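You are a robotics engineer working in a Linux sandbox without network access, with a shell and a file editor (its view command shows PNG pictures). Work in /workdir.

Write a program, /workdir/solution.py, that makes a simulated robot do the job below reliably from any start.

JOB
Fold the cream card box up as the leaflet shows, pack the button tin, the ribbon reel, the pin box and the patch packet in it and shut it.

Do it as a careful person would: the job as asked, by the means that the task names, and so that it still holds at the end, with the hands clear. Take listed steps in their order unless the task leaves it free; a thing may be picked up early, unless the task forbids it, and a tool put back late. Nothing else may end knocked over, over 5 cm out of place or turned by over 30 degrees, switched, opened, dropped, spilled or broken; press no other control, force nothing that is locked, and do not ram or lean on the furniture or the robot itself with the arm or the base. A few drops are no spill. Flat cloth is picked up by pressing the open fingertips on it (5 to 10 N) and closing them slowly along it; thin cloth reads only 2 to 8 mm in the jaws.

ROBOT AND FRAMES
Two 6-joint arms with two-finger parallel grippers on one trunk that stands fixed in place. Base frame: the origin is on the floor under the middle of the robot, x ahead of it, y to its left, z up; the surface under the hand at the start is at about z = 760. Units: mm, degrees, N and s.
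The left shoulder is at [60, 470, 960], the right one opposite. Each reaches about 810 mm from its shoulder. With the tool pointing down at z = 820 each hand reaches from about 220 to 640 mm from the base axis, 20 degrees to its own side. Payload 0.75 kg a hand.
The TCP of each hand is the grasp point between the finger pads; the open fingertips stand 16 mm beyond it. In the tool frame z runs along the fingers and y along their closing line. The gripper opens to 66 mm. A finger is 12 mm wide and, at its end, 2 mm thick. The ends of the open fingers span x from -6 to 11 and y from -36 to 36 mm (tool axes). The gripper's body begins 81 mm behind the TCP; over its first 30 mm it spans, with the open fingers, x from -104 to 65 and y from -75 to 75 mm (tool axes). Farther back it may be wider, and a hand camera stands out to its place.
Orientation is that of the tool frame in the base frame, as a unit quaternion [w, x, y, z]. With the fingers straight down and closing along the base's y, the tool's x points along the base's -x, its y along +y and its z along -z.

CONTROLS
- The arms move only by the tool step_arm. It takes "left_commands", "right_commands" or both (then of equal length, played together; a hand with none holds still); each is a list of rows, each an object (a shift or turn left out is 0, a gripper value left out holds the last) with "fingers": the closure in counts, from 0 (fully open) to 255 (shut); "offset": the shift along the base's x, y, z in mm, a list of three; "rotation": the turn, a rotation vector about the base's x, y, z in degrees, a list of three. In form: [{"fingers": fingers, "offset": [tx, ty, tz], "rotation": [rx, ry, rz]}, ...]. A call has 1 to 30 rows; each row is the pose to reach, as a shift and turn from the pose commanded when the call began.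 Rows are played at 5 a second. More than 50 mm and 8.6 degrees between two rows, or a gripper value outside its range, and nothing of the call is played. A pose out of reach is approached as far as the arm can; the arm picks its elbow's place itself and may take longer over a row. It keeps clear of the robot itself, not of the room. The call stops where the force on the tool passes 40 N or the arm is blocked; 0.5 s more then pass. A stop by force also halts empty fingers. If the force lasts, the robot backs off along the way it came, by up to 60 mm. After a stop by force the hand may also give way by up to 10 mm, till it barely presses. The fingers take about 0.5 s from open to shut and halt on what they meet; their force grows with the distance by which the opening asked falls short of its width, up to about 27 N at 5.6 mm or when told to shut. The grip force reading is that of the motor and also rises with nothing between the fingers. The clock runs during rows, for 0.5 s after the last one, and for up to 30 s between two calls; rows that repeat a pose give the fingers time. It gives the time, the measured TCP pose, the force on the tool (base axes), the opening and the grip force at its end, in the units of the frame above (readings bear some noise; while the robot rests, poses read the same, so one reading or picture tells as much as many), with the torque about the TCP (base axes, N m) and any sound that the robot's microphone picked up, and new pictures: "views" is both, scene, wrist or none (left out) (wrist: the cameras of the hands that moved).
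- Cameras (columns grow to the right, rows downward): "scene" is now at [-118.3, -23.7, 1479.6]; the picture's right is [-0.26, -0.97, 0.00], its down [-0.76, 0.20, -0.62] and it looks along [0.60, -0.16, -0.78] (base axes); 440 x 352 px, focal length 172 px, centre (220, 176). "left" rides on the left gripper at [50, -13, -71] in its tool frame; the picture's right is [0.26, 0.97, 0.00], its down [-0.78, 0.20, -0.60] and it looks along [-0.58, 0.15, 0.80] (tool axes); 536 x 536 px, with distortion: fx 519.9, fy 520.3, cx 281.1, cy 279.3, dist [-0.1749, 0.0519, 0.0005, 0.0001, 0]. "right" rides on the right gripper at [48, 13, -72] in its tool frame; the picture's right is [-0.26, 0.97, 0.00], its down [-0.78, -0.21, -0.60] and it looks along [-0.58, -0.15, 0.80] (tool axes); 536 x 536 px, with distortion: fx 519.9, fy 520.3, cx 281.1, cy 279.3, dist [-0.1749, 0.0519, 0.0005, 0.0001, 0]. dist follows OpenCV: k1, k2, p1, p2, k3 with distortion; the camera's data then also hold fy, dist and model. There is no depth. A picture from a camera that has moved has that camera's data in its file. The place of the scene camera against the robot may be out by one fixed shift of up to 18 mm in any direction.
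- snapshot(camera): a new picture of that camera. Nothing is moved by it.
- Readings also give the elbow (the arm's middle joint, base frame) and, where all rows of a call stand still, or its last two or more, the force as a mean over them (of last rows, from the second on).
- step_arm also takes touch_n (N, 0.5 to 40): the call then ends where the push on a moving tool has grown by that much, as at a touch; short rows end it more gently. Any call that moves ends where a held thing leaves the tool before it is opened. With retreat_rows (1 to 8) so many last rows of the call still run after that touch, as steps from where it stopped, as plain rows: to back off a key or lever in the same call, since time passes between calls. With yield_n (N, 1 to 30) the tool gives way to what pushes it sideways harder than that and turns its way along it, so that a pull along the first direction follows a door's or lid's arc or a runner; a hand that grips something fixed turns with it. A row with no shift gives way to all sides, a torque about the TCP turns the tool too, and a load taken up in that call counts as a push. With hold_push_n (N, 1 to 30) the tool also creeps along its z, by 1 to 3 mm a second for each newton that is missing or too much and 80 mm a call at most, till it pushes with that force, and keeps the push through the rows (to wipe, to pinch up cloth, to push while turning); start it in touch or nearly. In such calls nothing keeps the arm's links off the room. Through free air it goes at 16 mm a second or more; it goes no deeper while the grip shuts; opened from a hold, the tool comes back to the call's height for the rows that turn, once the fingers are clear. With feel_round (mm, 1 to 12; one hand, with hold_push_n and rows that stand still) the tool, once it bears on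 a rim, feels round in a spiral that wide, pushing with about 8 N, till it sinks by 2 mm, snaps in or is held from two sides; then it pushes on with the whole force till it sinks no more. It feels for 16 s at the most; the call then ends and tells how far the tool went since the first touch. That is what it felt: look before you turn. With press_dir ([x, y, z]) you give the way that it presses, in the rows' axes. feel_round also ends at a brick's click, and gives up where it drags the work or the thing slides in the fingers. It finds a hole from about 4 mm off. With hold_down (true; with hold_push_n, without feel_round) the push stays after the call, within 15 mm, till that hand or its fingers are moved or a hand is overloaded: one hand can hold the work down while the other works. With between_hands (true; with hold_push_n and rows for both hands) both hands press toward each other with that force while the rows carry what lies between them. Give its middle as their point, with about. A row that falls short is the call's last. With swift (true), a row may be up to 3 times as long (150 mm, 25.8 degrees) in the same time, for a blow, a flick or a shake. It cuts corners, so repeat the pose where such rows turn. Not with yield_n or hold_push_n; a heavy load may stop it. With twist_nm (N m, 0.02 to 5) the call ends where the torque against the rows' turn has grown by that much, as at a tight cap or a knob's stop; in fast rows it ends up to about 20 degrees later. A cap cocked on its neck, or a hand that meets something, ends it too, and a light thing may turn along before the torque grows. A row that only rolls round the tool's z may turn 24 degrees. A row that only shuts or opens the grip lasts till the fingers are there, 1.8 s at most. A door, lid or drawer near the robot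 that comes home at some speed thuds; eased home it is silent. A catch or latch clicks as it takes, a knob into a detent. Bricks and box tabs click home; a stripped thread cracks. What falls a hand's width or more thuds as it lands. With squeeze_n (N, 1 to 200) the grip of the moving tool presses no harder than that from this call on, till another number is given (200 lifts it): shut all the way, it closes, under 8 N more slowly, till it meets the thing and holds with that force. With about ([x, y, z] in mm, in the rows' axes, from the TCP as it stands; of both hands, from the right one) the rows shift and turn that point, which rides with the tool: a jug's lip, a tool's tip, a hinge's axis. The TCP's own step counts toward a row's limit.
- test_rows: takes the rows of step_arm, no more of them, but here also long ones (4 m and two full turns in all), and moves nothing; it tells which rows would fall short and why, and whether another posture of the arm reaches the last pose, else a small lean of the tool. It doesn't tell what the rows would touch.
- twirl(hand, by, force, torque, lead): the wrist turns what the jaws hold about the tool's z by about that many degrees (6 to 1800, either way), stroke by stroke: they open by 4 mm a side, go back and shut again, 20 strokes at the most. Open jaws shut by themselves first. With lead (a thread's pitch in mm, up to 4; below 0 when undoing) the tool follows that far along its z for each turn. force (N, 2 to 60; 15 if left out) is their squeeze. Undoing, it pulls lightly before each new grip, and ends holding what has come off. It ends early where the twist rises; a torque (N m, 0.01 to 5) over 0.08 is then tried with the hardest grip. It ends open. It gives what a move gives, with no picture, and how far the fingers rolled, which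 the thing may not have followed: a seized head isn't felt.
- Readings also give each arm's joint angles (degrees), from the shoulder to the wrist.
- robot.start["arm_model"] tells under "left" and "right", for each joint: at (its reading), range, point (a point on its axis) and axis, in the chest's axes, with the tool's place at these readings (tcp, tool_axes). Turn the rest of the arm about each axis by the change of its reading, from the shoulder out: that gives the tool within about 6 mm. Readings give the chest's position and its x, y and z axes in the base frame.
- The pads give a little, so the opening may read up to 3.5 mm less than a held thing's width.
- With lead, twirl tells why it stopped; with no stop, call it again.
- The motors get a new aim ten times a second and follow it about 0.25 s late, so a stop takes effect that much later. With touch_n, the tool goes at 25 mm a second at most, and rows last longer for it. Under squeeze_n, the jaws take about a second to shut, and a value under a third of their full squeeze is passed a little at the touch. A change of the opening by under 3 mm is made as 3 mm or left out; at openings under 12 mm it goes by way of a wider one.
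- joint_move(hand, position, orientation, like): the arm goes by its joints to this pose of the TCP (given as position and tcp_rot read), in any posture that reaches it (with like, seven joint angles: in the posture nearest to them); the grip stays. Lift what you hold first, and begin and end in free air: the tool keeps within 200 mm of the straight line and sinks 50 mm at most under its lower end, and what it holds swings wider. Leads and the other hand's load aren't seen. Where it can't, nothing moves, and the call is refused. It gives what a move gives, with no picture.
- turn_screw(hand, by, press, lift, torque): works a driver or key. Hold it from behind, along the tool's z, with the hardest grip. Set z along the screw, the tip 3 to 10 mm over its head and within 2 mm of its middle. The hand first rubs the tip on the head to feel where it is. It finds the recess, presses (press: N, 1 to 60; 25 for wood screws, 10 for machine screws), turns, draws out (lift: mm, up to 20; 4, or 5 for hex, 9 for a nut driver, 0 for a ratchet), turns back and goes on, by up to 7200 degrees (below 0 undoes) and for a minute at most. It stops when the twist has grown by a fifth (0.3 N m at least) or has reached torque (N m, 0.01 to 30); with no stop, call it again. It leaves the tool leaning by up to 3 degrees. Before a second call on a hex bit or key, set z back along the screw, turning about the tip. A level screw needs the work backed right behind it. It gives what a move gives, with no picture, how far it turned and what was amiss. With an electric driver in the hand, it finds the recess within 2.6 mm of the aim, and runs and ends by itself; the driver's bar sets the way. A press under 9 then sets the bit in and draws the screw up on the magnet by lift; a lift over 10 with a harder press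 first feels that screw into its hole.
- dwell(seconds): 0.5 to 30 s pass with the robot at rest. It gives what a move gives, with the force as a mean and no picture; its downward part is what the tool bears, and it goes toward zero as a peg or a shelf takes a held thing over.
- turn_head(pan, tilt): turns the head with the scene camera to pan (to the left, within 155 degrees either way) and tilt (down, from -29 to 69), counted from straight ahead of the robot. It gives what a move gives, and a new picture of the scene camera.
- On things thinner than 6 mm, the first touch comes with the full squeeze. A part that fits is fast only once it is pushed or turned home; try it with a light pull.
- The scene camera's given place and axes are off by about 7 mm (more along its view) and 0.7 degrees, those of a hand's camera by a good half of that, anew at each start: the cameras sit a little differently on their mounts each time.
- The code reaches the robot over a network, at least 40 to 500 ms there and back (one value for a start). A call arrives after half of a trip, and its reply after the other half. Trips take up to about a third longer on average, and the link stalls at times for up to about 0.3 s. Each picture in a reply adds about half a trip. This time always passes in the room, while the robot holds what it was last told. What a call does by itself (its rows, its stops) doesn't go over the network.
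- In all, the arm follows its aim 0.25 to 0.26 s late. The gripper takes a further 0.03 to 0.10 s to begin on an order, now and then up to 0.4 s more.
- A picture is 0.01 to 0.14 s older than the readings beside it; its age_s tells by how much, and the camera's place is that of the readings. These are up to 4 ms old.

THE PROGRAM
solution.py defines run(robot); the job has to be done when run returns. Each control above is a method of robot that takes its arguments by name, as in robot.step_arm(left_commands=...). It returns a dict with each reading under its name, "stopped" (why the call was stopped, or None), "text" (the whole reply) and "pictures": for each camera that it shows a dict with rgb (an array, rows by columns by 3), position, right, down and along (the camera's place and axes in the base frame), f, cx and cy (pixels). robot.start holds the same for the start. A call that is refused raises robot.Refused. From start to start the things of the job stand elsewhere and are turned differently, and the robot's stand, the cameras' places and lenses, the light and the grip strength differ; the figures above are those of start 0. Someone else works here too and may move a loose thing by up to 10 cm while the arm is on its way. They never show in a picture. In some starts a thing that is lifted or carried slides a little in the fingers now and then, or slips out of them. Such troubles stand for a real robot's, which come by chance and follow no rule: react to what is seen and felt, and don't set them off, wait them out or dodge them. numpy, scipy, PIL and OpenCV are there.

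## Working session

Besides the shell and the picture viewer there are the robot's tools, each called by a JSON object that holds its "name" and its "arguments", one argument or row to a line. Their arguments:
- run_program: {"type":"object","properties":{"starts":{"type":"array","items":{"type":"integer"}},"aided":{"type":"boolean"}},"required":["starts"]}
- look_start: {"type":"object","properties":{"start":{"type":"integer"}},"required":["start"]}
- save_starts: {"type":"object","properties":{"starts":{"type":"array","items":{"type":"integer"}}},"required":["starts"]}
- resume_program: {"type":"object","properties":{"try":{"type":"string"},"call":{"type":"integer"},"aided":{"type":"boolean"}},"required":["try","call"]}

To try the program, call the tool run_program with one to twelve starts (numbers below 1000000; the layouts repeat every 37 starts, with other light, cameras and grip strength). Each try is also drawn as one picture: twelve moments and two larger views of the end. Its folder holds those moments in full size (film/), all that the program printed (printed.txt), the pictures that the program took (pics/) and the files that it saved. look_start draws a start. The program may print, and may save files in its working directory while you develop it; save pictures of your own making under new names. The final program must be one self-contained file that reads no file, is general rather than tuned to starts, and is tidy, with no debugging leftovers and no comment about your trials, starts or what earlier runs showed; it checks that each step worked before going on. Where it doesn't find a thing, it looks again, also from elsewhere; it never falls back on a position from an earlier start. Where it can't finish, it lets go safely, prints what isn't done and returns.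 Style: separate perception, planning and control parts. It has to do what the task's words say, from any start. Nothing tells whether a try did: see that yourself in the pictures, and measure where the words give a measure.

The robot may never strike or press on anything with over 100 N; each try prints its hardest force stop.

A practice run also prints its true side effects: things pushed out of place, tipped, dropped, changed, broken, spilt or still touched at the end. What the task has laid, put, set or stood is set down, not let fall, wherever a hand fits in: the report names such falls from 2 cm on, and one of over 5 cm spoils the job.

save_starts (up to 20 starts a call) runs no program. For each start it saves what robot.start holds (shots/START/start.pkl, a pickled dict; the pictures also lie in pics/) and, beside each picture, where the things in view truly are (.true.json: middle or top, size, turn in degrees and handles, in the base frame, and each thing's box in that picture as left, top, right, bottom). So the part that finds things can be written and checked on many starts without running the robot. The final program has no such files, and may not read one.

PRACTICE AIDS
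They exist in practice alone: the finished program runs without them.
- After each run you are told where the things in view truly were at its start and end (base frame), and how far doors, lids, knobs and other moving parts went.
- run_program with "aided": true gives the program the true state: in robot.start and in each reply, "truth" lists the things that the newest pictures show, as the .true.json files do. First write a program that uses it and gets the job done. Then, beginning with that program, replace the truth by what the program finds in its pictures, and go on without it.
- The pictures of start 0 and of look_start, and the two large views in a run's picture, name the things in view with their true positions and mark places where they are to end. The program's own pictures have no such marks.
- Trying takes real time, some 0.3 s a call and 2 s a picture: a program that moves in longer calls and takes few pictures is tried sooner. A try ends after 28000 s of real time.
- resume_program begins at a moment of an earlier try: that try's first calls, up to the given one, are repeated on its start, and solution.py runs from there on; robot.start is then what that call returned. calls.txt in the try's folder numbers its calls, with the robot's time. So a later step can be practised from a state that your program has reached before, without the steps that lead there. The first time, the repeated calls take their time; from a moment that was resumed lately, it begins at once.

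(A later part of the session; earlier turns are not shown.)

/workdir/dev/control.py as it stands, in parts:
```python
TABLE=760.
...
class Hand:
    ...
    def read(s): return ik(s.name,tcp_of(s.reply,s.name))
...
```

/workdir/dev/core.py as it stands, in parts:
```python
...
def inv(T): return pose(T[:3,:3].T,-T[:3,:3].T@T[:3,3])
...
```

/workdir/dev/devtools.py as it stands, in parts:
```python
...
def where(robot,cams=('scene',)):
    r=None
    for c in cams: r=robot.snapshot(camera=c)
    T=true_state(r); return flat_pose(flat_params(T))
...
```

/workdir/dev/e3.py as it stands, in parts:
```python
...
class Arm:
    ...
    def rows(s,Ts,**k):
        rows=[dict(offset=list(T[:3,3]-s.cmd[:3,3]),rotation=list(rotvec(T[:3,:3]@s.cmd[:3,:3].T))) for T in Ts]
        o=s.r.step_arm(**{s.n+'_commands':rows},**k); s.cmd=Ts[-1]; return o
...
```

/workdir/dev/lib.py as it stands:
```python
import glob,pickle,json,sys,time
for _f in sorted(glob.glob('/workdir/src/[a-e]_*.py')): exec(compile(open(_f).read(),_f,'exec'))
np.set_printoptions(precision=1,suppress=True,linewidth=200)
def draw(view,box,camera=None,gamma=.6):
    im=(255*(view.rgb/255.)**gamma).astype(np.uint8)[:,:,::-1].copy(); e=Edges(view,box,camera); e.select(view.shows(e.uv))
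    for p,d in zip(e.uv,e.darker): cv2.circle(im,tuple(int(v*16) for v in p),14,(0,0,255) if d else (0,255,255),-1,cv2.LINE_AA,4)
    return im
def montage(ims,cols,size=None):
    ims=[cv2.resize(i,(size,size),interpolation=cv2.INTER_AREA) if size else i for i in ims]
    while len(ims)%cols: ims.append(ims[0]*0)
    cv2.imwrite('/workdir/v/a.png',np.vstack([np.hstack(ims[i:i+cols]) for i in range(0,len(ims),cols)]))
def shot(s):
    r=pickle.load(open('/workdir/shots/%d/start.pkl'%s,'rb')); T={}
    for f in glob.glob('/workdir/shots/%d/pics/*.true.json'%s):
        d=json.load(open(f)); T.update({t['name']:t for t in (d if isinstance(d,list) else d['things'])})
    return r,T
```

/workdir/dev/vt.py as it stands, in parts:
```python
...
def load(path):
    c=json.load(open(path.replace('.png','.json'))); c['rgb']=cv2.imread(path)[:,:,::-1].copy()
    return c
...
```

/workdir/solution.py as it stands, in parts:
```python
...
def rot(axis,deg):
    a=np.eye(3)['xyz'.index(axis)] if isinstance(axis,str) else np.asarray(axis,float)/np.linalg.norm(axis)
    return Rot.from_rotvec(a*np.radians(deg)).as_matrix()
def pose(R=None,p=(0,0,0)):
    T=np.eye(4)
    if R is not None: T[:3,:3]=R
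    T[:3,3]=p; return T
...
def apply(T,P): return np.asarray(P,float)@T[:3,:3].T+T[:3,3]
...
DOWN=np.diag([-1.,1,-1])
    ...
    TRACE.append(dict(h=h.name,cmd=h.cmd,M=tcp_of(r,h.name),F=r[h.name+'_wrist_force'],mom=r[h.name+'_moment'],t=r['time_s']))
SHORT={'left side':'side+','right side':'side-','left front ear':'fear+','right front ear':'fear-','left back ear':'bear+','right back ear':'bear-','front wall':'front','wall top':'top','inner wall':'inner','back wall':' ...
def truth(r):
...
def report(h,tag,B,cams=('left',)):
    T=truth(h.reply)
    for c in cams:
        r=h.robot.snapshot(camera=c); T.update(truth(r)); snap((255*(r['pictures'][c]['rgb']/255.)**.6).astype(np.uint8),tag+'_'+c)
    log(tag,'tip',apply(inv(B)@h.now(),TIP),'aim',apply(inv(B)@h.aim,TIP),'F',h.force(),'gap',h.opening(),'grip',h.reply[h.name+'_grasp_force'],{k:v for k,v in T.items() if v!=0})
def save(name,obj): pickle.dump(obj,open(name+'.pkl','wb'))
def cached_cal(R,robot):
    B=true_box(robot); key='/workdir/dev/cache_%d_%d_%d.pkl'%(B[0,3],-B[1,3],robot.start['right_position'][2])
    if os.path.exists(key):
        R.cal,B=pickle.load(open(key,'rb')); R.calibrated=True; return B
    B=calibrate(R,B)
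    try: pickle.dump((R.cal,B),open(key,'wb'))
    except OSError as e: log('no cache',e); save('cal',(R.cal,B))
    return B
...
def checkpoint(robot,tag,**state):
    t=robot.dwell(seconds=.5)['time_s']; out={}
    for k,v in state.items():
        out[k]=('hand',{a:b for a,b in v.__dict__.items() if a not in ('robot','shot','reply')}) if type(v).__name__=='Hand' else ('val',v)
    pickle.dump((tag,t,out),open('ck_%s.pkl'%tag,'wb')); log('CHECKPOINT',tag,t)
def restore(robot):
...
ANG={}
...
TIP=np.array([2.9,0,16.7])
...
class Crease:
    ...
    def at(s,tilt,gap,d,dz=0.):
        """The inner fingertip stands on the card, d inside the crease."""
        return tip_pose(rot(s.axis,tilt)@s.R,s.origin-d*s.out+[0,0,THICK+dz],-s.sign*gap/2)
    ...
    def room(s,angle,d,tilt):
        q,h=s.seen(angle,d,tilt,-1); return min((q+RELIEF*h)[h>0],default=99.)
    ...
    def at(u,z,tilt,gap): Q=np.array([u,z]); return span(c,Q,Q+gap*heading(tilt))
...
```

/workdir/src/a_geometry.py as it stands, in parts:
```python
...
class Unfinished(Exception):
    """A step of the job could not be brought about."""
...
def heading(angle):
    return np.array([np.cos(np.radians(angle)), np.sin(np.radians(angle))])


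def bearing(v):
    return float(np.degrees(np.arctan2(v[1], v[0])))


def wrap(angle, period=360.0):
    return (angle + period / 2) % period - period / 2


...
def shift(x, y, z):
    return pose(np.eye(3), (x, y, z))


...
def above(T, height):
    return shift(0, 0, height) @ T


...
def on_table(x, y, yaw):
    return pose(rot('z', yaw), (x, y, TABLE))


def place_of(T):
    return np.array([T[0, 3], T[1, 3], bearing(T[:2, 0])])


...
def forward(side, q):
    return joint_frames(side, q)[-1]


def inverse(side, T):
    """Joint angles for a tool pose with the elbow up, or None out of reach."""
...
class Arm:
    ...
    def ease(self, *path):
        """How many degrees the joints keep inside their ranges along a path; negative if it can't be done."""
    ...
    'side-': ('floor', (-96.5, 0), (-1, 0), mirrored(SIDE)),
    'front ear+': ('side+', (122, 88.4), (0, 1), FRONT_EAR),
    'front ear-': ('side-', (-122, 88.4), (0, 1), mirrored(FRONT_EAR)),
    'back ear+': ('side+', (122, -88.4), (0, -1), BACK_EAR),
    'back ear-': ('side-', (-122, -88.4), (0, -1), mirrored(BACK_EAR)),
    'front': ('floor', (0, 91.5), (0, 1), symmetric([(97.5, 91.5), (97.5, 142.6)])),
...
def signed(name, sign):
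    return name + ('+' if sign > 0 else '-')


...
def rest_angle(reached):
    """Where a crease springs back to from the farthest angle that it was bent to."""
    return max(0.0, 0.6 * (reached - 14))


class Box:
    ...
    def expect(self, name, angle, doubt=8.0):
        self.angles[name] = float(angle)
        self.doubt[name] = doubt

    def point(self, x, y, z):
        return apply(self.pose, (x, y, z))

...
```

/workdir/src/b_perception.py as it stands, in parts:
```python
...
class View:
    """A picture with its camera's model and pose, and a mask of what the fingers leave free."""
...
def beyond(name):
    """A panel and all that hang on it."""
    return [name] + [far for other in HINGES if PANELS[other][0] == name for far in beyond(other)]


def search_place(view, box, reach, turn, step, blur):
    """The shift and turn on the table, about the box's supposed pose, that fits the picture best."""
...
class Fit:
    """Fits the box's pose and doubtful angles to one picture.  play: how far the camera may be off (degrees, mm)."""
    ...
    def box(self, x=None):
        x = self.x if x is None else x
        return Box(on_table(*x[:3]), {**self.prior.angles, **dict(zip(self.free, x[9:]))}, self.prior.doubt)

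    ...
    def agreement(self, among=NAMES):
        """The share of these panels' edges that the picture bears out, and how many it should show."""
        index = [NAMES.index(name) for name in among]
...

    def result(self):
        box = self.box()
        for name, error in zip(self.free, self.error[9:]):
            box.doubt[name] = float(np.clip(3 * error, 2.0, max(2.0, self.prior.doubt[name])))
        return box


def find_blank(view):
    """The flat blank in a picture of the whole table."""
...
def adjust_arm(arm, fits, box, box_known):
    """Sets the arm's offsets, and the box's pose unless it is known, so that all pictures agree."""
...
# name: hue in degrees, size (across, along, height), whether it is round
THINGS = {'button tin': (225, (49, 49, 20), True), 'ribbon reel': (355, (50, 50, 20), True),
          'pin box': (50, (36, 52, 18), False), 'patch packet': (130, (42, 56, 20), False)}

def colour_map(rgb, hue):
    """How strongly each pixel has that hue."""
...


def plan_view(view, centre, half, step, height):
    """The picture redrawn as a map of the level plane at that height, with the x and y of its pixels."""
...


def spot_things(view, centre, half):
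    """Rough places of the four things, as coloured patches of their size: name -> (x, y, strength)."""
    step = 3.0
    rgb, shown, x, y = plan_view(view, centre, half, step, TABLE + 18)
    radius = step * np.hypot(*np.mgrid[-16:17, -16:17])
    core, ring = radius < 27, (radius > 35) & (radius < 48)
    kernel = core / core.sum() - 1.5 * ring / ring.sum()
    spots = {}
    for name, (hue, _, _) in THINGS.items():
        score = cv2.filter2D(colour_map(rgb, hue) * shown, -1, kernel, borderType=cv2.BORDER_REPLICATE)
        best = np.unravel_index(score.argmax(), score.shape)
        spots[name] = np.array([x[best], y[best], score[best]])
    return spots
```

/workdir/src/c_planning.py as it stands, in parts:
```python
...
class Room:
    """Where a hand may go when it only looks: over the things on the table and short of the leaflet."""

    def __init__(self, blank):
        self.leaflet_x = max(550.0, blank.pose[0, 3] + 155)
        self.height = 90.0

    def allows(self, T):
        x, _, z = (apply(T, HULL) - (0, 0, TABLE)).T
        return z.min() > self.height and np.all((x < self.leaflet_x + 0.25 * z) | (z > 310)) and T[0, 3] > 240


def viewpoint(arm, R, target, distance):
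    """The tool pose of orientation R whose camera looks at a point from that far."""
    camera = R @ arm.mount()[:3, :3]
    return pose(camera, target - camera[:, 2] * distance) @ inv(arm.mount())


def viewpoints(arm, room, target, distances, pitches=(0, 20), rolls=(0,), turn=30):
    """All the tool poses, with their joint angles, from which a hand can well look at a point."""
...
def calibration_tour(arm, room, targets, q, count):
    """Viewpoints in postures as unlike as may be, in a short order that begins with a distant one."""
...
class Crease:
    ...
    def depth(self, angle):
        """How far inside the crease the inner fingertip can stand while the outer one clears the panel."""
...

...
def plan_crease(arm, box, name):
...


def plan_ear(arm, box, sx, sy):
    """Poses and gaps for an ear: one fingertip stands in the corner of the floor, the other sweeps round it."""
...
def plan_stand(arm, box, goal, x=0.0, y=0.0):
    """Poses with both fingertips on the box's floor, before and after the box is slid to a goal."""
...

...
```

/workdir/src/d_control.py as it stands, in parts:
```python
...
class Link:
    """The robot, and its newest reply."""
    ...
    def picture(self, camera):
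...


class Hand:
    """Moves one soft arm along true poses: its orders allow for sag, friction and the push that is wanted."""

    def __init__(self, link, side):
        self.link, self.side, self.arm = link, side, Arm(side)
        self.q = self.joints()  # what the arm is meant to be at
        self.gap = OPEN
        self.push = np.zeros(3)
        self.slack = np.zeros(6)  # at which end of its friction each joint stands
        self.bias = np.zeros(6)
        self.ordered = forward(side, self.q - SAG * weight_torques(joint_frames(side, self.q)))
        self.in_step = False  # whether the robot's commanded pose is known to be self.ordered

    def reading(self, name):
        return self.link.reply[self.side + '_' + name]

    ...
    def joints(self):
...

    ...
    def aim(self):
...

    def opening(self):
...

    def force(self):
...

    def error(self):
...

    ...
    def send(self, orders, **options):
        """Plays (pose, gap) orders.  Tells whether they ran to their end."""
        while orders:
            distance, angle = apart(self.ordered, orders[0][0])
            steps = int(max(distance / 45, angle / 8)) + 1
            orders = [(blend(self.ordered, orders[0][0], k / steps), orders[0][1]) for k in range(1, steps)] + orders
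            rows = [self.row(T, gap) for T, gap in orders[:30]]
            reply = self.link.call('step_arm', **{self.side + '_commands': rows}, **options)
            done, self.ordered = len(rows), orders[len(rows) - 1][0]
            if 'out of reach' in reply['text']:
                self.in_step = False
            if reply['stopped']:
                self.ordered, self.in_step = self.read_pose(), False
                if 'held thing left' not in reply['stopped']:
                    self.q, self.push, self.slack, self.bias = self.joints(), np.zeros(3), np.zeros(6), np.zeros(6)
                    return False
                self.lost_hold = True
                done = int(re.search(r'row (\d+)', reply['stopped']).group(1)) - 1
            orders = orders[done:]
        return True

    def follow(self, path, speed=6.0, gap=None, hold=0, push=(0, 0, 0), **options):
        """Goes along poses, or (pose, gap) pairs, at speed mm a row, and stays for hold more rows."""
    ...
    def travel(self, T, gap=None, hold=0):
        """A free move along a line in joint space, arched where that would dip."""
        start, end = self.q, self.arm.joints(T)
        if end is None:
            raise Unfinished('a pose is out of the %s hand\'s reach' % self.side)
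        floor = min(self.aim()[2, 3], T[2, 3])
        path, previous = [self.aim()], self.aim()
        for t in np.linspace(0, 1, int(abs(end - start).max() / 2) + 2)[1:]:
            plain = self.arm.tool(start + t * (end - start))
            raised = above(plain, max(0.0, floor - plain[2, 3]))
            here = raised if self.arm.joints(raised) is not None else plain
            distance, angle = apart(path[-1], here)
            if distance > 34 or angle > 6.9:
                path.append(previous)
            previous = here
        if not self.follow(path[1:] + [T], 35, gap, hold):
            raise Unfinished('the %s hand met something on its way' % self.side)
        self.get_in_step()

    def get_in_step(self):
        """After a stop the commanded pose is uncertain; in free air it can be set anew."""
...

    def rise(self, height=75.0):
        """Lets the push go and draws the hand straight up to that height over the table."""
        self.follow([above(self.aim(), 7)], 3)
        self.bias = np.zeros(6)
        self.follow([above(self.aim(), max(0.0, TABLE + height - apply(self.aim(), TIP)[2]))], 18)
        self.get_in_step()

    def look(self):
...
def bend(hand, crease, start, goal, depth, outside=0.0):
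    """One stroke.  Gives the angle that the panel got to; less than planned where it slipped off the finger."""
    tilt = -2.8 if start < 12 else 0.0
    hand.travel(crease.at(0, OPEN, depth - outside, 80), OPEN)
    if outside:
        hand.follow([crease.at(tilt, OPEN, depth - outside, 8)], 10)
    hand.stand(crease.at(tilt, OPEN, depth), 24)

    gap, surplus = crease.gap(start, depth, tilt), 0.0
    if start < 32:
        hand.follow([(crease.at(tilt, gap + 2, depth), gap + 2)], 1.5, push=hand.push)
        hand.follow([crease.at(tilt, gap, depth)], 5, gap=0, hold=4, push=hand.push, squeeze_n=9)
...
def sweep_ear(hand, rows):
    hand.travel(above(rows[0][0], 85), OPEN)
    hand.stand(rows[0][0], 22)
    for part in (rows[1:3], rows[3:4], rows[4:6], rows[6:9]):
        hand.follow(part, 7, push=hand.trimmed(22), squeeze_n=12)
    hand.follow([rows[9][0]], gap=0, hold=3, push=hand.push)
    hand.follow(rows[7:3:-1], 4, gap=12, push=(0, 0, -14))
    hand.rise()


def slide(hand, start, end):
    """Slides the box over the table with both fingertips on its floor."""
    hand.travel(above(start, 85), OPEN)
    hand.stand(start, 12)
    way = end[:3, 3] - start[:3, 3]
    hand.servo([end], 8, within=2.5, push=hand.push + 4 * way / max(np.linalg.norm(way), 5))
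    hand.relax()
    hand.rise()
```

```bash
cd /workdir/src; python3 - <<'E'
s=open('b_perception.py').read()
s=s.replace("""THINGS = {'button tin': (225, (49, 49, 20), True), 'ribbon reel': (355, (50, 50, 20), True),
          'pin box': (50, (36, 52, 18), False), 'patch packet': (130, (42, 56, 20), False)}""",
"""THINGS = {'ribbon reel': (355, (50, 50, 20), True), 'pin box': (50, (36, 52, 18), False),
          'patch packet': (130, (42, 56, 20), False), 'button tin': (225, (49, 49, 20), True)}""")
i=s.index('def spot_things')
s=s[:i]+'''def patch_map(view, name, centre, half):
    """How well a patch of a thing's colour and size stands out, at each x and y about a centre."""
    step = 3.0
    rgb, shown, x, y = plan_view(view, centre, half + 60, step, TABLE + 18)
    radius = step * np.hypot(*np.mgrid[-20:21, -20:21])
    core, ring = radius < 27, (radius > 35) & (radius < 58)
    score = cv2.filter2D(colour_map(rgb, THINGS[name][0]) * shown, -1, core / core.sum() - 2.5 * ring / ring.sum())
    return [a[20:-20, 20:-20] for a in (score, x, y)]


def find_tray(view):
    """The tray's pose and the rough places of the things, from the square in which they lie on it."""
    maps = {name: patch_map(view, name, (410, 100), 260) for name in THINGS}
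    _, x, y = maps['pin box']
    wide = {name: cv2.dilate(np.minimum(maps[name][0], 0.3), np.ones((5, 5))) for name in THINGS}
    best = (-np.inf,)
    for yaw in range(0, 90, 6):
        steps = [np.rint(61 / 3 * heading(yaw + 45 + 90 * k)).astype(int) for k in range(4)]
        rolled = {(name, k): np.roll(wide[name], -steps[k], (0, 1)) for name in THINGS for k in range(4)}
        for order in itertools.permutations(range(4)):
            score = sum(rolled[pair] for pair in zip(THINGS, order))[21:-21, 21:-21]
            if score.max() > best[0]:
                best = (score.max(), np.add(np.unravel_index(score.argmax(), score.shape), 21), steps, order)
    merit, middle, steps, order = best
    places = {}
    for name, k in zip(THINGS, order):
        i, j = middle + steps[k]
        near = np.where(np.hypot(x - x[i, j], y - y[i, j]) < 16, maps[name][0], -9)
        places[name] = np.array([x.flat[near.argmax()], y.flat[near.argmax()]])
    centre = np.mean(list(places.values()), 0)
    yaw = bearing(sum(heading(4 * bearing(p - centre) - 180) for p in places.values())) / 4
    return (on_table(*centre, yaw), places) if merit > 0.4 else None
'''
open('b_perception.py','w').write(s)
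E
cd /workdir; cat > dev/t5.py <<'E'
exec(open('/workdir/dev/lib.py').read())
for s in range(37):
    r,T=shot(s); v=View(r['pictures']['scene']); b=T['cream card box']
    v.pose=on_table(*b['centre'][:2],b['yaw']-180)@inv(find_blank(v).box().pose)@v.pose
    tray,sp=find_tray(v)
    print(s,' '.join('%3.0f'%(np.linalg.norm(sp[n][:2]-T[n]['centre'][:2]) if n in T else -1) for n in THINGS),'yaw %.0f'%wrap(place_of(tray)[2]-T.get('wooden tray',T['pin box'])['yaw'],90),end=' | ' if s%4<3 else '\n')
E
python3 dev/t5.py
```

```text
0   7   6   3   1 yaw -1 | 1   3   7   4  10 yaw -1 | 2  10  20   6   2 yaw -7 | 3   5   6   0   3 yaw -3
4   4   6   2   6 yaw -2 | 5   3  37   6   9 yaw -8 | 6  22  17  12   4 yaw -2 | 7  11  11  11   9 yaw 0
8   4   3   9  15 yaw -4 | 9  19  15  17  16 yaw -4 | 10   1   5  10  29 yaw -7 | 11  20  20  24  24 yaw -2
12  10   9   7   9 yaw -5 | 13  18  11   9   3 yaw -4 | 14   8   5   3   1 yaw 2 | 15  24  20  17  16 yaw -0
16   6   8   9  12 yaw -2 | 17  17  16  10  12 yaw -3 | 18  21  18  12   2 yaw -5 | 19  14  16  15  20 yaw 1
20  16  15   9  10 yaw 3 | 21   9   5   9  19 yaw -5 | 22  14  12   7   8 yaw 1 | 23  16  10  13  10 yaw -3
24   5   7   9   9 yaw 2 | 25  18  17  13  11 yaw -5 | 26   1   4   8   3 yaw -1 | 27  13  13   7  13 yaw -0
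28  15  18  17  17 yaw 1 | 29   2   4   7   9 yaw 1 | 30   4   6  15  19 yaw -6 | 31   7   8   9  11 yaw 1
32  12  11   9   9 yaw -1 | 33  18  11   7   6 yaw -2 | 34  11   9   9   9 yaw -2 | 35   8  14  13  12 yaw 1
36   3   2   2  11 yaw -1 | 
```

```bash
cd /workdir/src; python3 - <<'E'
s=open('d_control.py').read()
s=s.replace("""        self.in_step = False  # whether the robot's commanded pose is known to be self.ordered
""","""        self.in_step = False  # whether the robot's commanded pose is known to be self.ordered
        self.lost_hold = False
        self.clearance = 90.0  # the height over the table at which the fingertips pass over everything
""")
s=s.replace('''    def rise(self, height=75.0):
        """Lets the push go and draws the hand straight up to that height over the table."""
        self.follow([above(self.aim(), 7)], 3)
        self.bias = np.zeros(6)
        self.follow([above(self.aim(), max(0.0, TABLE + height - apply(self.aim(), TIP)[2]))], 18)
        self.get_in_step()
''','''    def over(self, T):
        """The pose straight above T at which the fingertips are clear."""
        return above(T, max(0.0, TABLE + self.clearance - apply(T, TIP)[2]))

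    def rise(self):
        """Lets the push go and draws the hand straight up."""
        self.follow([above(self.aim(), 7)], 3)
        self.bias = np.zeros(6)
        self.follow([self.over(self.aim())], 18)
        self.get_in_step()
''')
s=s.replace("hand.travel(crease.at(0, OPEN, depth - outside, 80), OPEN)","hand.travel(hand.over(crease.at(0, OPEN, depth - outside)), OPEN)")
s=s.replace("hand.travel(above(rows[0][0], 85), OPEN)","hand.travel(hand.over(rows[0][0]), OPEN)").replace("hand.travel(above(start, 85), OPEN)","hand.travel(hand.over(start), OPEN)")
open('d_control.py','w').write(s)
E
cat > e_job.py <<'E'


# ======================================================================================
# The job
# ======================================================================================

class Job:
    """The steps of the job.  Each looks, plans, acts, and looks again to see that it worked."""

    def __init__(self, robot):
        self.link = Link(robot)
        self.right, self.left = Hand(self.link, 'right'), Hand(self.link, 'left')
        self.box = self.room = self.tray = self.things = None
        self.scene_fix = np.eye(4)  # what the scene camera's given pose is out by
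        self.station_x = None

    def steps(self):
        return [('find the box and the tray', self.find_work),
                ('fold the sides up', self.fold_sides),
                ('fold the ears in', self.fold_ears),
                ('crease the top of the front wall', self.crease_hem),
                ('crease the front wall', self.crease_front)]

    # ---- looking

    def scene(self):
        view = View(self.link.picture('scene'))
        view.pose = self.scene_fix @ view.pose
        return view

    def survey(self, hand, x=0.0, y=0.0, panels=()):
        """Updates the box from the hand's camera, which looks at the place (x, y) of it and must see the panels."""
        tried = []
        for distance in (310, 380, 330, 420, 350):
            options = viewpoints(hand.arm, self.room, self.box.point(x, y, 10), [distance])
            options = [(T, q) for T, q in options if all(abs(q - old).max() > 35 for old in tried)] or options
            if not options:
                continue
            T, q = min(options, key=lambda option: np.linalg.norm(option[1] - hand.q))
            tried.append(q)
            hand.travel(T, OPEN, hold=1)
            view = hand.look()
            for reach, turn, step in ((9, 2, 3.0), (110, 24, 6.0)):
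                guess = Box(search_place(view, self.box, reach, turn, step, step), self.box.angles, self.box.doubt)
                fit = Fit(view, guess, reach=2.5 * step)
                if fit.sound():
                    self.box = fit.result()
                    if all(fit.shows(name) for name in panels):
                        return
                    break
        raise Unfinished('the box is not seen as it should be')

    def calibrate(self, hand, targets, box_known):
        """Learns how the hand truly lies from pictures of the flat blank."""
        fits = []
        points = [self.box.point(x, y, 0) for x, y in targets]
        for T in calibration_tour(hand.arm, self.room, points, hand.q, 10):
            hand.travel(T, OPEN, hold=2)
            view = hand.look()
            search = (70, 10, 4.0, 4.0) if len(fits) < 2 else (18, 3, 3.0, 3.0)
            fit = Fit(view, Box(search_place(view, self.box, *search)), play=(3.0, 10.0))
            share, due = fit.agreement()
            if share > 0.7 and due > 50:
                fits.append(fit)
                self.box = adjust_arm(hand.arm, fits, self.box, box_known)
        if len(fits) < 6:
            raise Unfinished('the %s hand\'s camera does not make out the blank' % hand.side)
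        hand.arm.calibrated = True

    def park(self, hand):
        side = 1 if hand.side == 'left' else -1
        hand.travel(pose(rot('z', -30 * side) @ DOWN, (340, 330 * side if side > 0 else -520, 1040)), OPEN)

    # ---- steps

    def find_work(self):
        view = View(self.link.reply['pictures']['scene'])
        blank, tray = find_blank(view), find_tray(view)
        if blank.agreement()[0] < 0.6 or tray is None:
            self.park(self.left)
            self.link.call('turn_head', pan=-15, tilt=52)
            view = self.scene()
            blank, tray = find_blank(view), find_tray(view)
        if blank.agreement()[0] < 0.5 or tray is None:
            raise Unfinished('they are not in sight')
        self.box = blank.box()
        self.room = Room(self.box)
        self.station_x = max(388.0, self.box.pose[0, 3] - 100)
        self.park(self.left)
        self.calibrate(self.right, ((0, 60), (0, -40), (0, -170)), box_known=False)
        self.scene_fix = self.box.pose @ inv(blank.box().pose)
        view.pose = self.scene_fix @ view.pose
        self.tray, self.things = find_tray(view) or tray

        tray_edge = apply(self.tray, [(x, y, 0) for x in (-95, 95) for y in (-95, 95)])[:, 1].min()
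        self.slide_to(self.station_x, min(-245.0, tray_edge - 230), 0.0)
        self.park(self.right)
        self.calibrate(self.left, ((0, 100),), box_known=True)
        self.park(self.left)

    def slide_to(self, x, y, yaw, within=10.0):
        for _ in range(4):
            off = place_of(self.box.pose) - (x, y, yaw)
            if np.hypot(*off[:2]) < within and abs(off[2]) < 3:
                return
            goal = on_table(x, y, yaw)
            slide(self.right, *plan_stand(self.right.arm, self.box, goal))
            self.box.pose = goal
            self.survey(self.right)
        raise Unfinished('the box does not go where it is slid')

    def crease(self, name, goal, enough, look_at, depth=None, outside=0.0, strokes=7):
        """Bends a crease toward the goal, stroke by stroke, until it stays at enough."""
        self.survey(self.right, *look_at, panels=[name])
        for _ in range(strokes):
            start = self.box.angles[name]
            if start >= enough:
                return
            crease = plan_crease(self.right.arm, self.box, name)
            reached = bend(self.right, crease, start, goal, depth if depth and start < 8 else crease.depth(start),
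                           outside)
            self.box.expect(name, max(start, rest_angle(reached)), 9.0)
            self.survey(self.right, *look_at, panels=[name])
        if self.box.angles[name] < enough - 8:
            raise Unfinished('the %s springs back' % name.rstrip('+-'))

    def fold_sides(self):
        for sx in (1, -1):
            self.crease(signed('side', sx), 162, 76, (50 * sx, 20))

    def fold_ears(self):
        for sx, sy in ((1, -1), (1, 1), (-1, 1), (-1, -1)):
            name, side = signed('front ear' if sy > 0 else 'back ear', sx), signed('side', sx)
            for _ in range(3):
                sweep_ear(self.right, plan_ear(self.right.arm, self.box, sx, sy))
                self.box.expect(name, 72, 14.0)
                self.box.doubt[side] = 5.0
                self.survey(self.right, 40 * sx, 50 * sy, panels=[name])
                if self.box.angles[name] > 62:
                    break
            else:
                raise Unfinished('an ear springs back')

    def crease_hem(self):
        self.crease('top', 158, 64, (0, 110), depth=3.5)

    def crease_front(self):
        self.right.clearance, self.room.height = 130.0, 120.0
        self.crease('front', 84, 33, (0, 80), depth=5.5, outside=16, strokes=4)

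    def finish(self):
        pass


def run(robot):
    job = Job(robot)
    steps = job.steps()
    try:
        while steps:
            steps[0][1]()
            steps.pop(0)
    except (Unfinished, robot.Refused) as reason:
        print('Not done: %s (%s).' % ('; '.join(text for text, _ in steps), reason))
    job.finish()
E
python3 - <<'E'
s=open('/workdir/src/b_perception.py').read()
s=s.replace('''    def result(self):
''','''    def sound(self):
        """Whether the picture settles the box's pose."""
        share, due = self.agreement()
        return share > 0.55 and due > 50 and self.error[:2].max() < 3.0 and self.error[2] < 0.8

    def shows(self, name):
        share, due = self.agreement(beyond(name))
        return share > 0.45 and due > 8

    def result(self):
''')
open('/workdir/src/b_perception.py','w').write(s)
E
cd /workdir; cat > dev/shim.py <<'E'


# ---------------------------------------------------------------- dev shim
import pickle, os, traceback, copy
np.set_printoptions(precision=1,suppress=True,linewidth=200)
LOG=open('log.txt','w'); NS=[0]; ANG={}; JOB=[None]; TRUE={}; OPT={}
def log(*a): print(*a,file=LOG,flush=True)
SHORT={'left side':'side+','right side':'side-','left front ear':'front ear+','right front ear':'front ear-','left back ear':'back ear+','right back ear':'back ear-','front wall':'front','wall top':'top','inner wall':'inner','back wall':'back','lid':'lid','left lid wing':'wing+','right lid wing':'wing-','lid flap':'flap'}
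ABBR=lambda k:k.replace('front ear','fe').replace('back ear','be').replace('side','s').replace('wing','w')
def absorb(r):
    for t in r.get('truth',[]):
        n=SHORT.get(t['name'].replace('cream card box ',''))
        if n: ANG[n]=t['now']
        if t['name']=='cream card box': TRUE['box']=on_table(*t['centre'][:2],t['yaw']-180); TRUE['tilt']=t['tilt']; TRUE['z']=t['centre'][2]
        if t['name'] in THINGS: TRUE[t['name']]=t
def vec(v,f='%.1f'): return '['+' '.join(f%x for x in v)+']'
def angs(keys=None): return ' '.join('%s=%.0f'%(ABBR(k),v) for k,v in ANG.items() if abs(v)>.5 and (keys is None or k in keys))
_call=Link.call
def call(self,control,**a):
    r=_call(self,control,**a); absorb(r)
    if r.get('stopped') and 'held thing' not in r['stopped']: log('  STOP',r['stopped'][:90])
    for l in re.findall('heard.*',r['text']): log('  SOUND',l[:60])
    for l in re.findall('.*out of reach.*',r['text'])[:1]: log('  SHORT',l[:6],l[55:170])
    return r
Link.call=call
def now(): return JOB[0].link.reply['time_s']
_look=Hand.look; LAST={}
def look(self):
    v=_look(self); NS[0]+=1; j=JOB[0]; LAST['view']=v
    cv2.imwrite('v%03d.png'%NS[0],v.rgb[:,:,::-1]); w=copy.copy(v); w.rgb=w.shade=None; w.free=np.packbits(v.free)
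    pickle.dump(dict(view=vars(w),side=self.side,prior=(j.box.pose,dict(j.box.angles),dict(j.box.doubt)),true=(TRUE.get('box'),dict(ANG)),things={k:TRUE.get(k) for k in THINGS},gap=self.opening(),offsets=self.arm.offsets),open('v%03d.pkl'%NS[0],'wb'))
    return v
Hand.look=look
_result=Fit.result
def result(self): LAST['fit']=self; return _result(self)
Fit.result=result
_survey=Job.survey
def survey(self,hand,*a,**k):
    n=NS[0]
    try: _survey(self,hand,*a,**k)
    finally:
        b=self.box; f=LAST.get('fit'); e=place_of(b.pose)-place_of(TRUE['box']) if 'box' in TRUE else place_of(b.pose)
        log(' t%.0f %s v%d%s'%(now(),hand.side[0],NS[0],'(x%d)'%(NS[0]-n) if NS[0]-n>1 else ''),vec(e),f and '%.2f/%.0f'%f.agreement(),' '.join('%s=%.0f(%+.0f)'%(ABBR(k),ANG.get(k,0),b.angles[k]-ANG.get(k,0)) for k in HINGES if abs(b.angles[k]-ANG.get(k,0))>3.5 or k in k_panels(a,k0)) if (k0:=k) is not None else '')
def k_panels(a,k): return k.get('panels',a[2] if len(a)>2 else ())
Job.survey=survey
_cal=Job.calibrate
def calibrate(self,hand,*a,**k):
    _cal(self,hand,*a,**k); log(' t%.0f cal'%now(),hand.side,vec(hand.arm.offsets[:12]),vec(place_of(self.box.pose)-place_of(TRUE.get('box',np.eye(4)))))
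Job.calibrate=calibrate
_bend=bend
def bend(hand,c,start,goal,depth,*a):
    r=_bend(hand,c,start,goal,depth,*a); log('  bend %.0f->%.0f d%.0f lean %d'%(start,r,depth,c.lean)); return r
def note(hand,tag,keys=None,cams=()):
    for c in cams:
        im=hand.link.picture(c)['rgb']; NS[0]+=1; cv2.imwrite('d%03d_%s_%s.jpg'%(NS[0],tag,c),(255*(im[:,:,::-1]/255.)**.6).astype(np.uint8))
    B=JOB[0].box.pose; C=inv(B)@hand.now(); g=hand.opening()
    log('  ',tag,hand.side[0],vec(apply(C,TIP-[0,g/2,0]),'%.0f'),vec(apply(C,TIP+[0,g/2,0]),'%.0f'),'F',vec(hand.force(),'%.0f'),'g%.1f/%.0f'%(g,hand.reading('grasp_force')),vec(place_of(inv(B)@TRUE['box']),'%.0f') if 'box' in TRUE else '',angs(keys or OPT.get('keys')))
def plain(o):
    if type(o).__name__ in ('Hand','Arm','Box','Room'): return (type(o).__name__,{k:plain(v) for k,v in vars(o).items() if k!='link'},'obj')
    return o
def unplain(o,link):
    if isinstance(o,tuple) and len(o)==3 and isinstance(o[2],str) and o[2]=='obj':
        x=object.__new__(globals()[o[0]])
        if o[0]=='Hand': x.__init__(link,o[1]['side'])
        vars(x).update({k:unplain(v,link) for k,v in o[1].items()}); return x
    return o
def checkpoint(tag):
    j=JOB[0]; t=j.link.call('dwell',seconds=.5)['time_s']
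    pickle.dump(dict(tag=tag,t=t,n=NS[0],ANG=ANG,TRUE=TRUE,job={k:plain(v) for k,v in vars(j).items() if k!='link'}),open('ck_%s.pkl'%tag,'wb')); log('CK',tag,t,angs())
def run(robot):
    job=JOB[0]=Job(robot); absorb(robot.start); steps=[s for _,s in job.steps()]; names=[s.__name__ for s in steps]; first=0
    if robot.start['time_s']>0:
        import glob
        for f in sorted(glob.glob('/workdir/runs/*/ck_*.pkl'),reverse=True):
            d=pickle.load(open(f,'rb'))
            if isinstance(d,dict) and abs(d['t']-robot.start['time_s'])<.051 and np.linalg.norm(forward('right',d['job']['right'][1]['q'])[:3,3]-robot.start['right_position'])<25: break
        else: raise SystemExit('no checkpoint')
        vars(job).update({k:unplain(v,job.link) for k,v in d['job'].items()}); ANG.update(d['ANG']); TRUE.update(d['TRUE']); NS[0]=d['n']; log('RESUME',f)
        first=names.index(d['tag'])+1 if d['tag'] in names else len(names); OPT['from']=d['tag']
    try:
        for s in steps[first:]:
            if OPT.get('before')==s.__name__: break
            s(); checkpoint(s.__name__)
        if 'extra' in globals(): extra(job)
    except Exception as e:
        log('FAIL',repr(e),[(f.name,f.lineno) for f in traceback.extract_tb(e.__traceback__)][1:]); print('FAIL',e)
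    if 'extra' not in globals(): job.finish()
    log('END',now(),angs())
E
cat > dev/b.sh <<'E'
#!/bin/bash
cd /workdir; cat src/[a-e]_*.py dev/shim.py "$@" > solution.py; python3 -m py_compile solution.py
E
cat > dev/r.py <<'E'
import sys,glob
for run in sorted(glob.glob('/workdir/runs/'+sys.argv[1]+'*')):
    calls={l.split()[1]:l.split()[0] for l in open(run+'/calls.txt') if 'dwell' in l}
    print(run.split('/')[-1],' '.join('%s:%s'%(l.split()[1],calls.get('%.1f'%float(l.split()[2]),'?')) for l in open(run+'/log.txt') if l.startswith('CK')))
E
cat > dev/t6.py <<'E'
exec(open('/workdir/dev/lib.py').read())
for s in (0,6,10,12,14,16,18,26,11):
    r,T=shot(s); b=T['cream card box']; box=Box(on_table(*b['centre'][:2],b['yaw']-180)); room=Room(box); R,L=Arm('right'),Arm('left'); t=time.time()
    q=inverse('right',pose(DOWN,r['right_position']))
    tour=calibration_tour(R,room,[box.point(0,y,0) for y in (60,-40,-170)],q,10); Q=np.array([R.joints(T) for T in tour]); print(s,'R',Q.min(0),Q.max(0),'%.1fs'%(time.time()-t))
    for y in (-245,-370):
      box=Box(on_table(max(388,b['centre'][0]-100),y,0))
      try:
        tour=calibration_tour(L,room,[box.point(0,100,0)],q,10); Q=np.array([L.joints(T) for T in tour]); print('  L',Q.min(0),Q.max(0))
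      except Unfinished as e: print(e)
      if s in (0,12): print('  ',[(n,plan_crease(R,box,n).lean) for n in ('side+','side-','top','front','wing+','wing-','flap')],[round(R.ease(*[T for T,_ in plan_ear(R,box,sx,sy)])) for sx in (1,-1) for sy in (1,-1)])
    if s==10: break
E
python3 dev/t6.py
```

```text
0 R [ -52.5  -59.5   45.5  -75.8   27.8 -138.1] [ 53.9  52.9 153.1  73.8 112.3 139.5] 0.2s
  L [ -77.2   11.4   38.   -43.7   27.8 -109. ] [-41.2  51.6  99.7  46.3  88.9 105.9]
   [('side+', -9), ('side-', 0), ('top', 0), ('front', 0), ('wing+', 16), ('wing-', 0), ('flap', 0)] [23, 28, 10, 15]
  L [-72.6  28.3  44.7 -12.6  43.2 -14.1] [-52.7  50.   77.4  37.8  66.  135. ]
   [('side+', -16), ('side-', 0), ('top', 0), ('front', 0), ('wing+', 16), ('wing-', 0), ('flap', 0)] [26, 24, 4, 8]
6 R [ -63.4  -37.7   40.8  -67.2   30.5 -128.6] [ 30.4  44.9 151.2  73.7 110.1 139.4] 0.2s
  L [ -77.2   11.4   38.   -43.7   27.8 -109. ] [-41.2  51.6  99.7  46.3  88.9 105.9]
  L [-72.6  28.3  44.7 -12.6  43.2 -14.1] [-52.7  50.   77.4  37.8  66.  135. ]
10 R [ -34.6  -27.5   57.6  -72.1   31.8 -139. ] [ 75.8  41.9 152.4  59.1 109.9 136.9] 0.2s
  L [ -81.2    7.6   38.   -43.7   27.8 -109. ] [-34.7  42.4 109.2  50.8  88.9 105.9]
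  L [-72.6  28.3  44.7 -12.6  43.2 -14.1] [-52.7  50.   77.4  37.8  66.  135. ]
```

```bash
cd /workdir; cat > dev/ed.py <<'E'
def sub(f,a,b,n=1):
    f='/workdir/'+(f if '/' in f else 'src/'+[x for x in __import__('os').listdir('/workdir/src') if x.startswith(f)][0]); s=open(f).read()
    assert s.count(a)>=1,('missing',a[:60]); assert n==0 or s.count(a)==n,('count',s.count(a),a[:60]); open(f,'w').write(s.replace(a,b))
def cut(f,a,b,new):
    f='/workdir/'+(f if '/' in f else 'src/'+[x for x in __import__('os').listdir('/workdir/src') if x.startswith(f)][0]); s=open(f).read()
    i=s.index(a); j=s.index(b,i+1) if b else len(s); open(f,'w').write(s[:i]+new+s[j:])
E
python3 - <<'E'
exec(open('/workdir/dev/ed.py').read())
cut('c','    def allows','\n\ndef viewpoint(','''    def overreach(self, T):
        """How far a hand at T stands out toward the leaflet."""
        x, _, z = (apply(T, HULL) - (0, 0, TABLE)).T
        return max(0.0, np.minimum(x - self.leaflet_x - 0.25 * z, 3 * (320 - z)).max())

    def allows(self, T):
        return apply(T, HULL)[:, 2].min() > TABLE + self.height and not self.overreach(T) and T[0, 3] > 240
''')
sub('d','''        floor = min(self.aim()[2, 3], T[2, 3])
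''','''        floor = min(self.aim()[2, 3], T[2, 3])
        allowed = max(self.room.overreach(self.aim()), self.room.overreach(T))
''')
sub('d','''            raised = above(plain, max(0.0, floor - plain[2, 3]))
''','''            raised = shift(min(0.0, allowed - self.room.overreach(plain)), 0, max(0.0, floor - plain[2, 3])) @ plain
''')
sub('d','arched where that would dip.','kept from dipping and from swinging out to the leaflet.')
sub('d','''    def __init__(self, link, side):
        self.link, self.side, self.arm = link, side, Arm(side)
''','''    def __init__(self, link, side, room):
        self.link, self.side, self.room, self.arm = link, side, room, Arm(side)
''')
sub('d',"        self.clearance = 90.0  # the height over the table at which the fingertips pass over everything\n","")
sub('d','TABLE + self.clearance -','TABLE + self.room.height -')
cut('c','    def __init__(self, blank):','    def overreach','''    def __init__(self):
        self.leaflet_x = 550.0
        self.height = 88.0  # over the table

''')
sub('c','Where a hand may go when it only looks:','Where a hand may go freely:')
sub('e','''        self.right, self.left = Hand(self.link, 'right'), Hand(self.link, 'left')
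        self.box = self.room = self.tray''','''        self.room = Room()
        self.right, self.left = Hand(self.link, 'right', self.room), Hand(self.link, 'left', self.room)
        self.box = self.tray''')
sub('e',"        self.room = Room(self.box)\n","        self.room.leaflet_x = max(self.room.leaflet_x, self.box.pose[0, 3] + 155)\n")
sub('e',"self.right.clearance, self.room.height = 130.0, 120.0","self.room.height = 125.0")
sub('e',"((0, 100),), box_known=True","((0, 90), (0, 170)), box_known=True")
sub('dev/shim.py',"x.__init__(link,o[1]['side'])","x.__init__(link,o[1]['side'],None)")
sub('dev/shim.py',"log('RESUME',f)","job.left.room=job.right.room=job.room; log('RESUME',f)")
E
dev/b.sh
```

```text
(no output)
```

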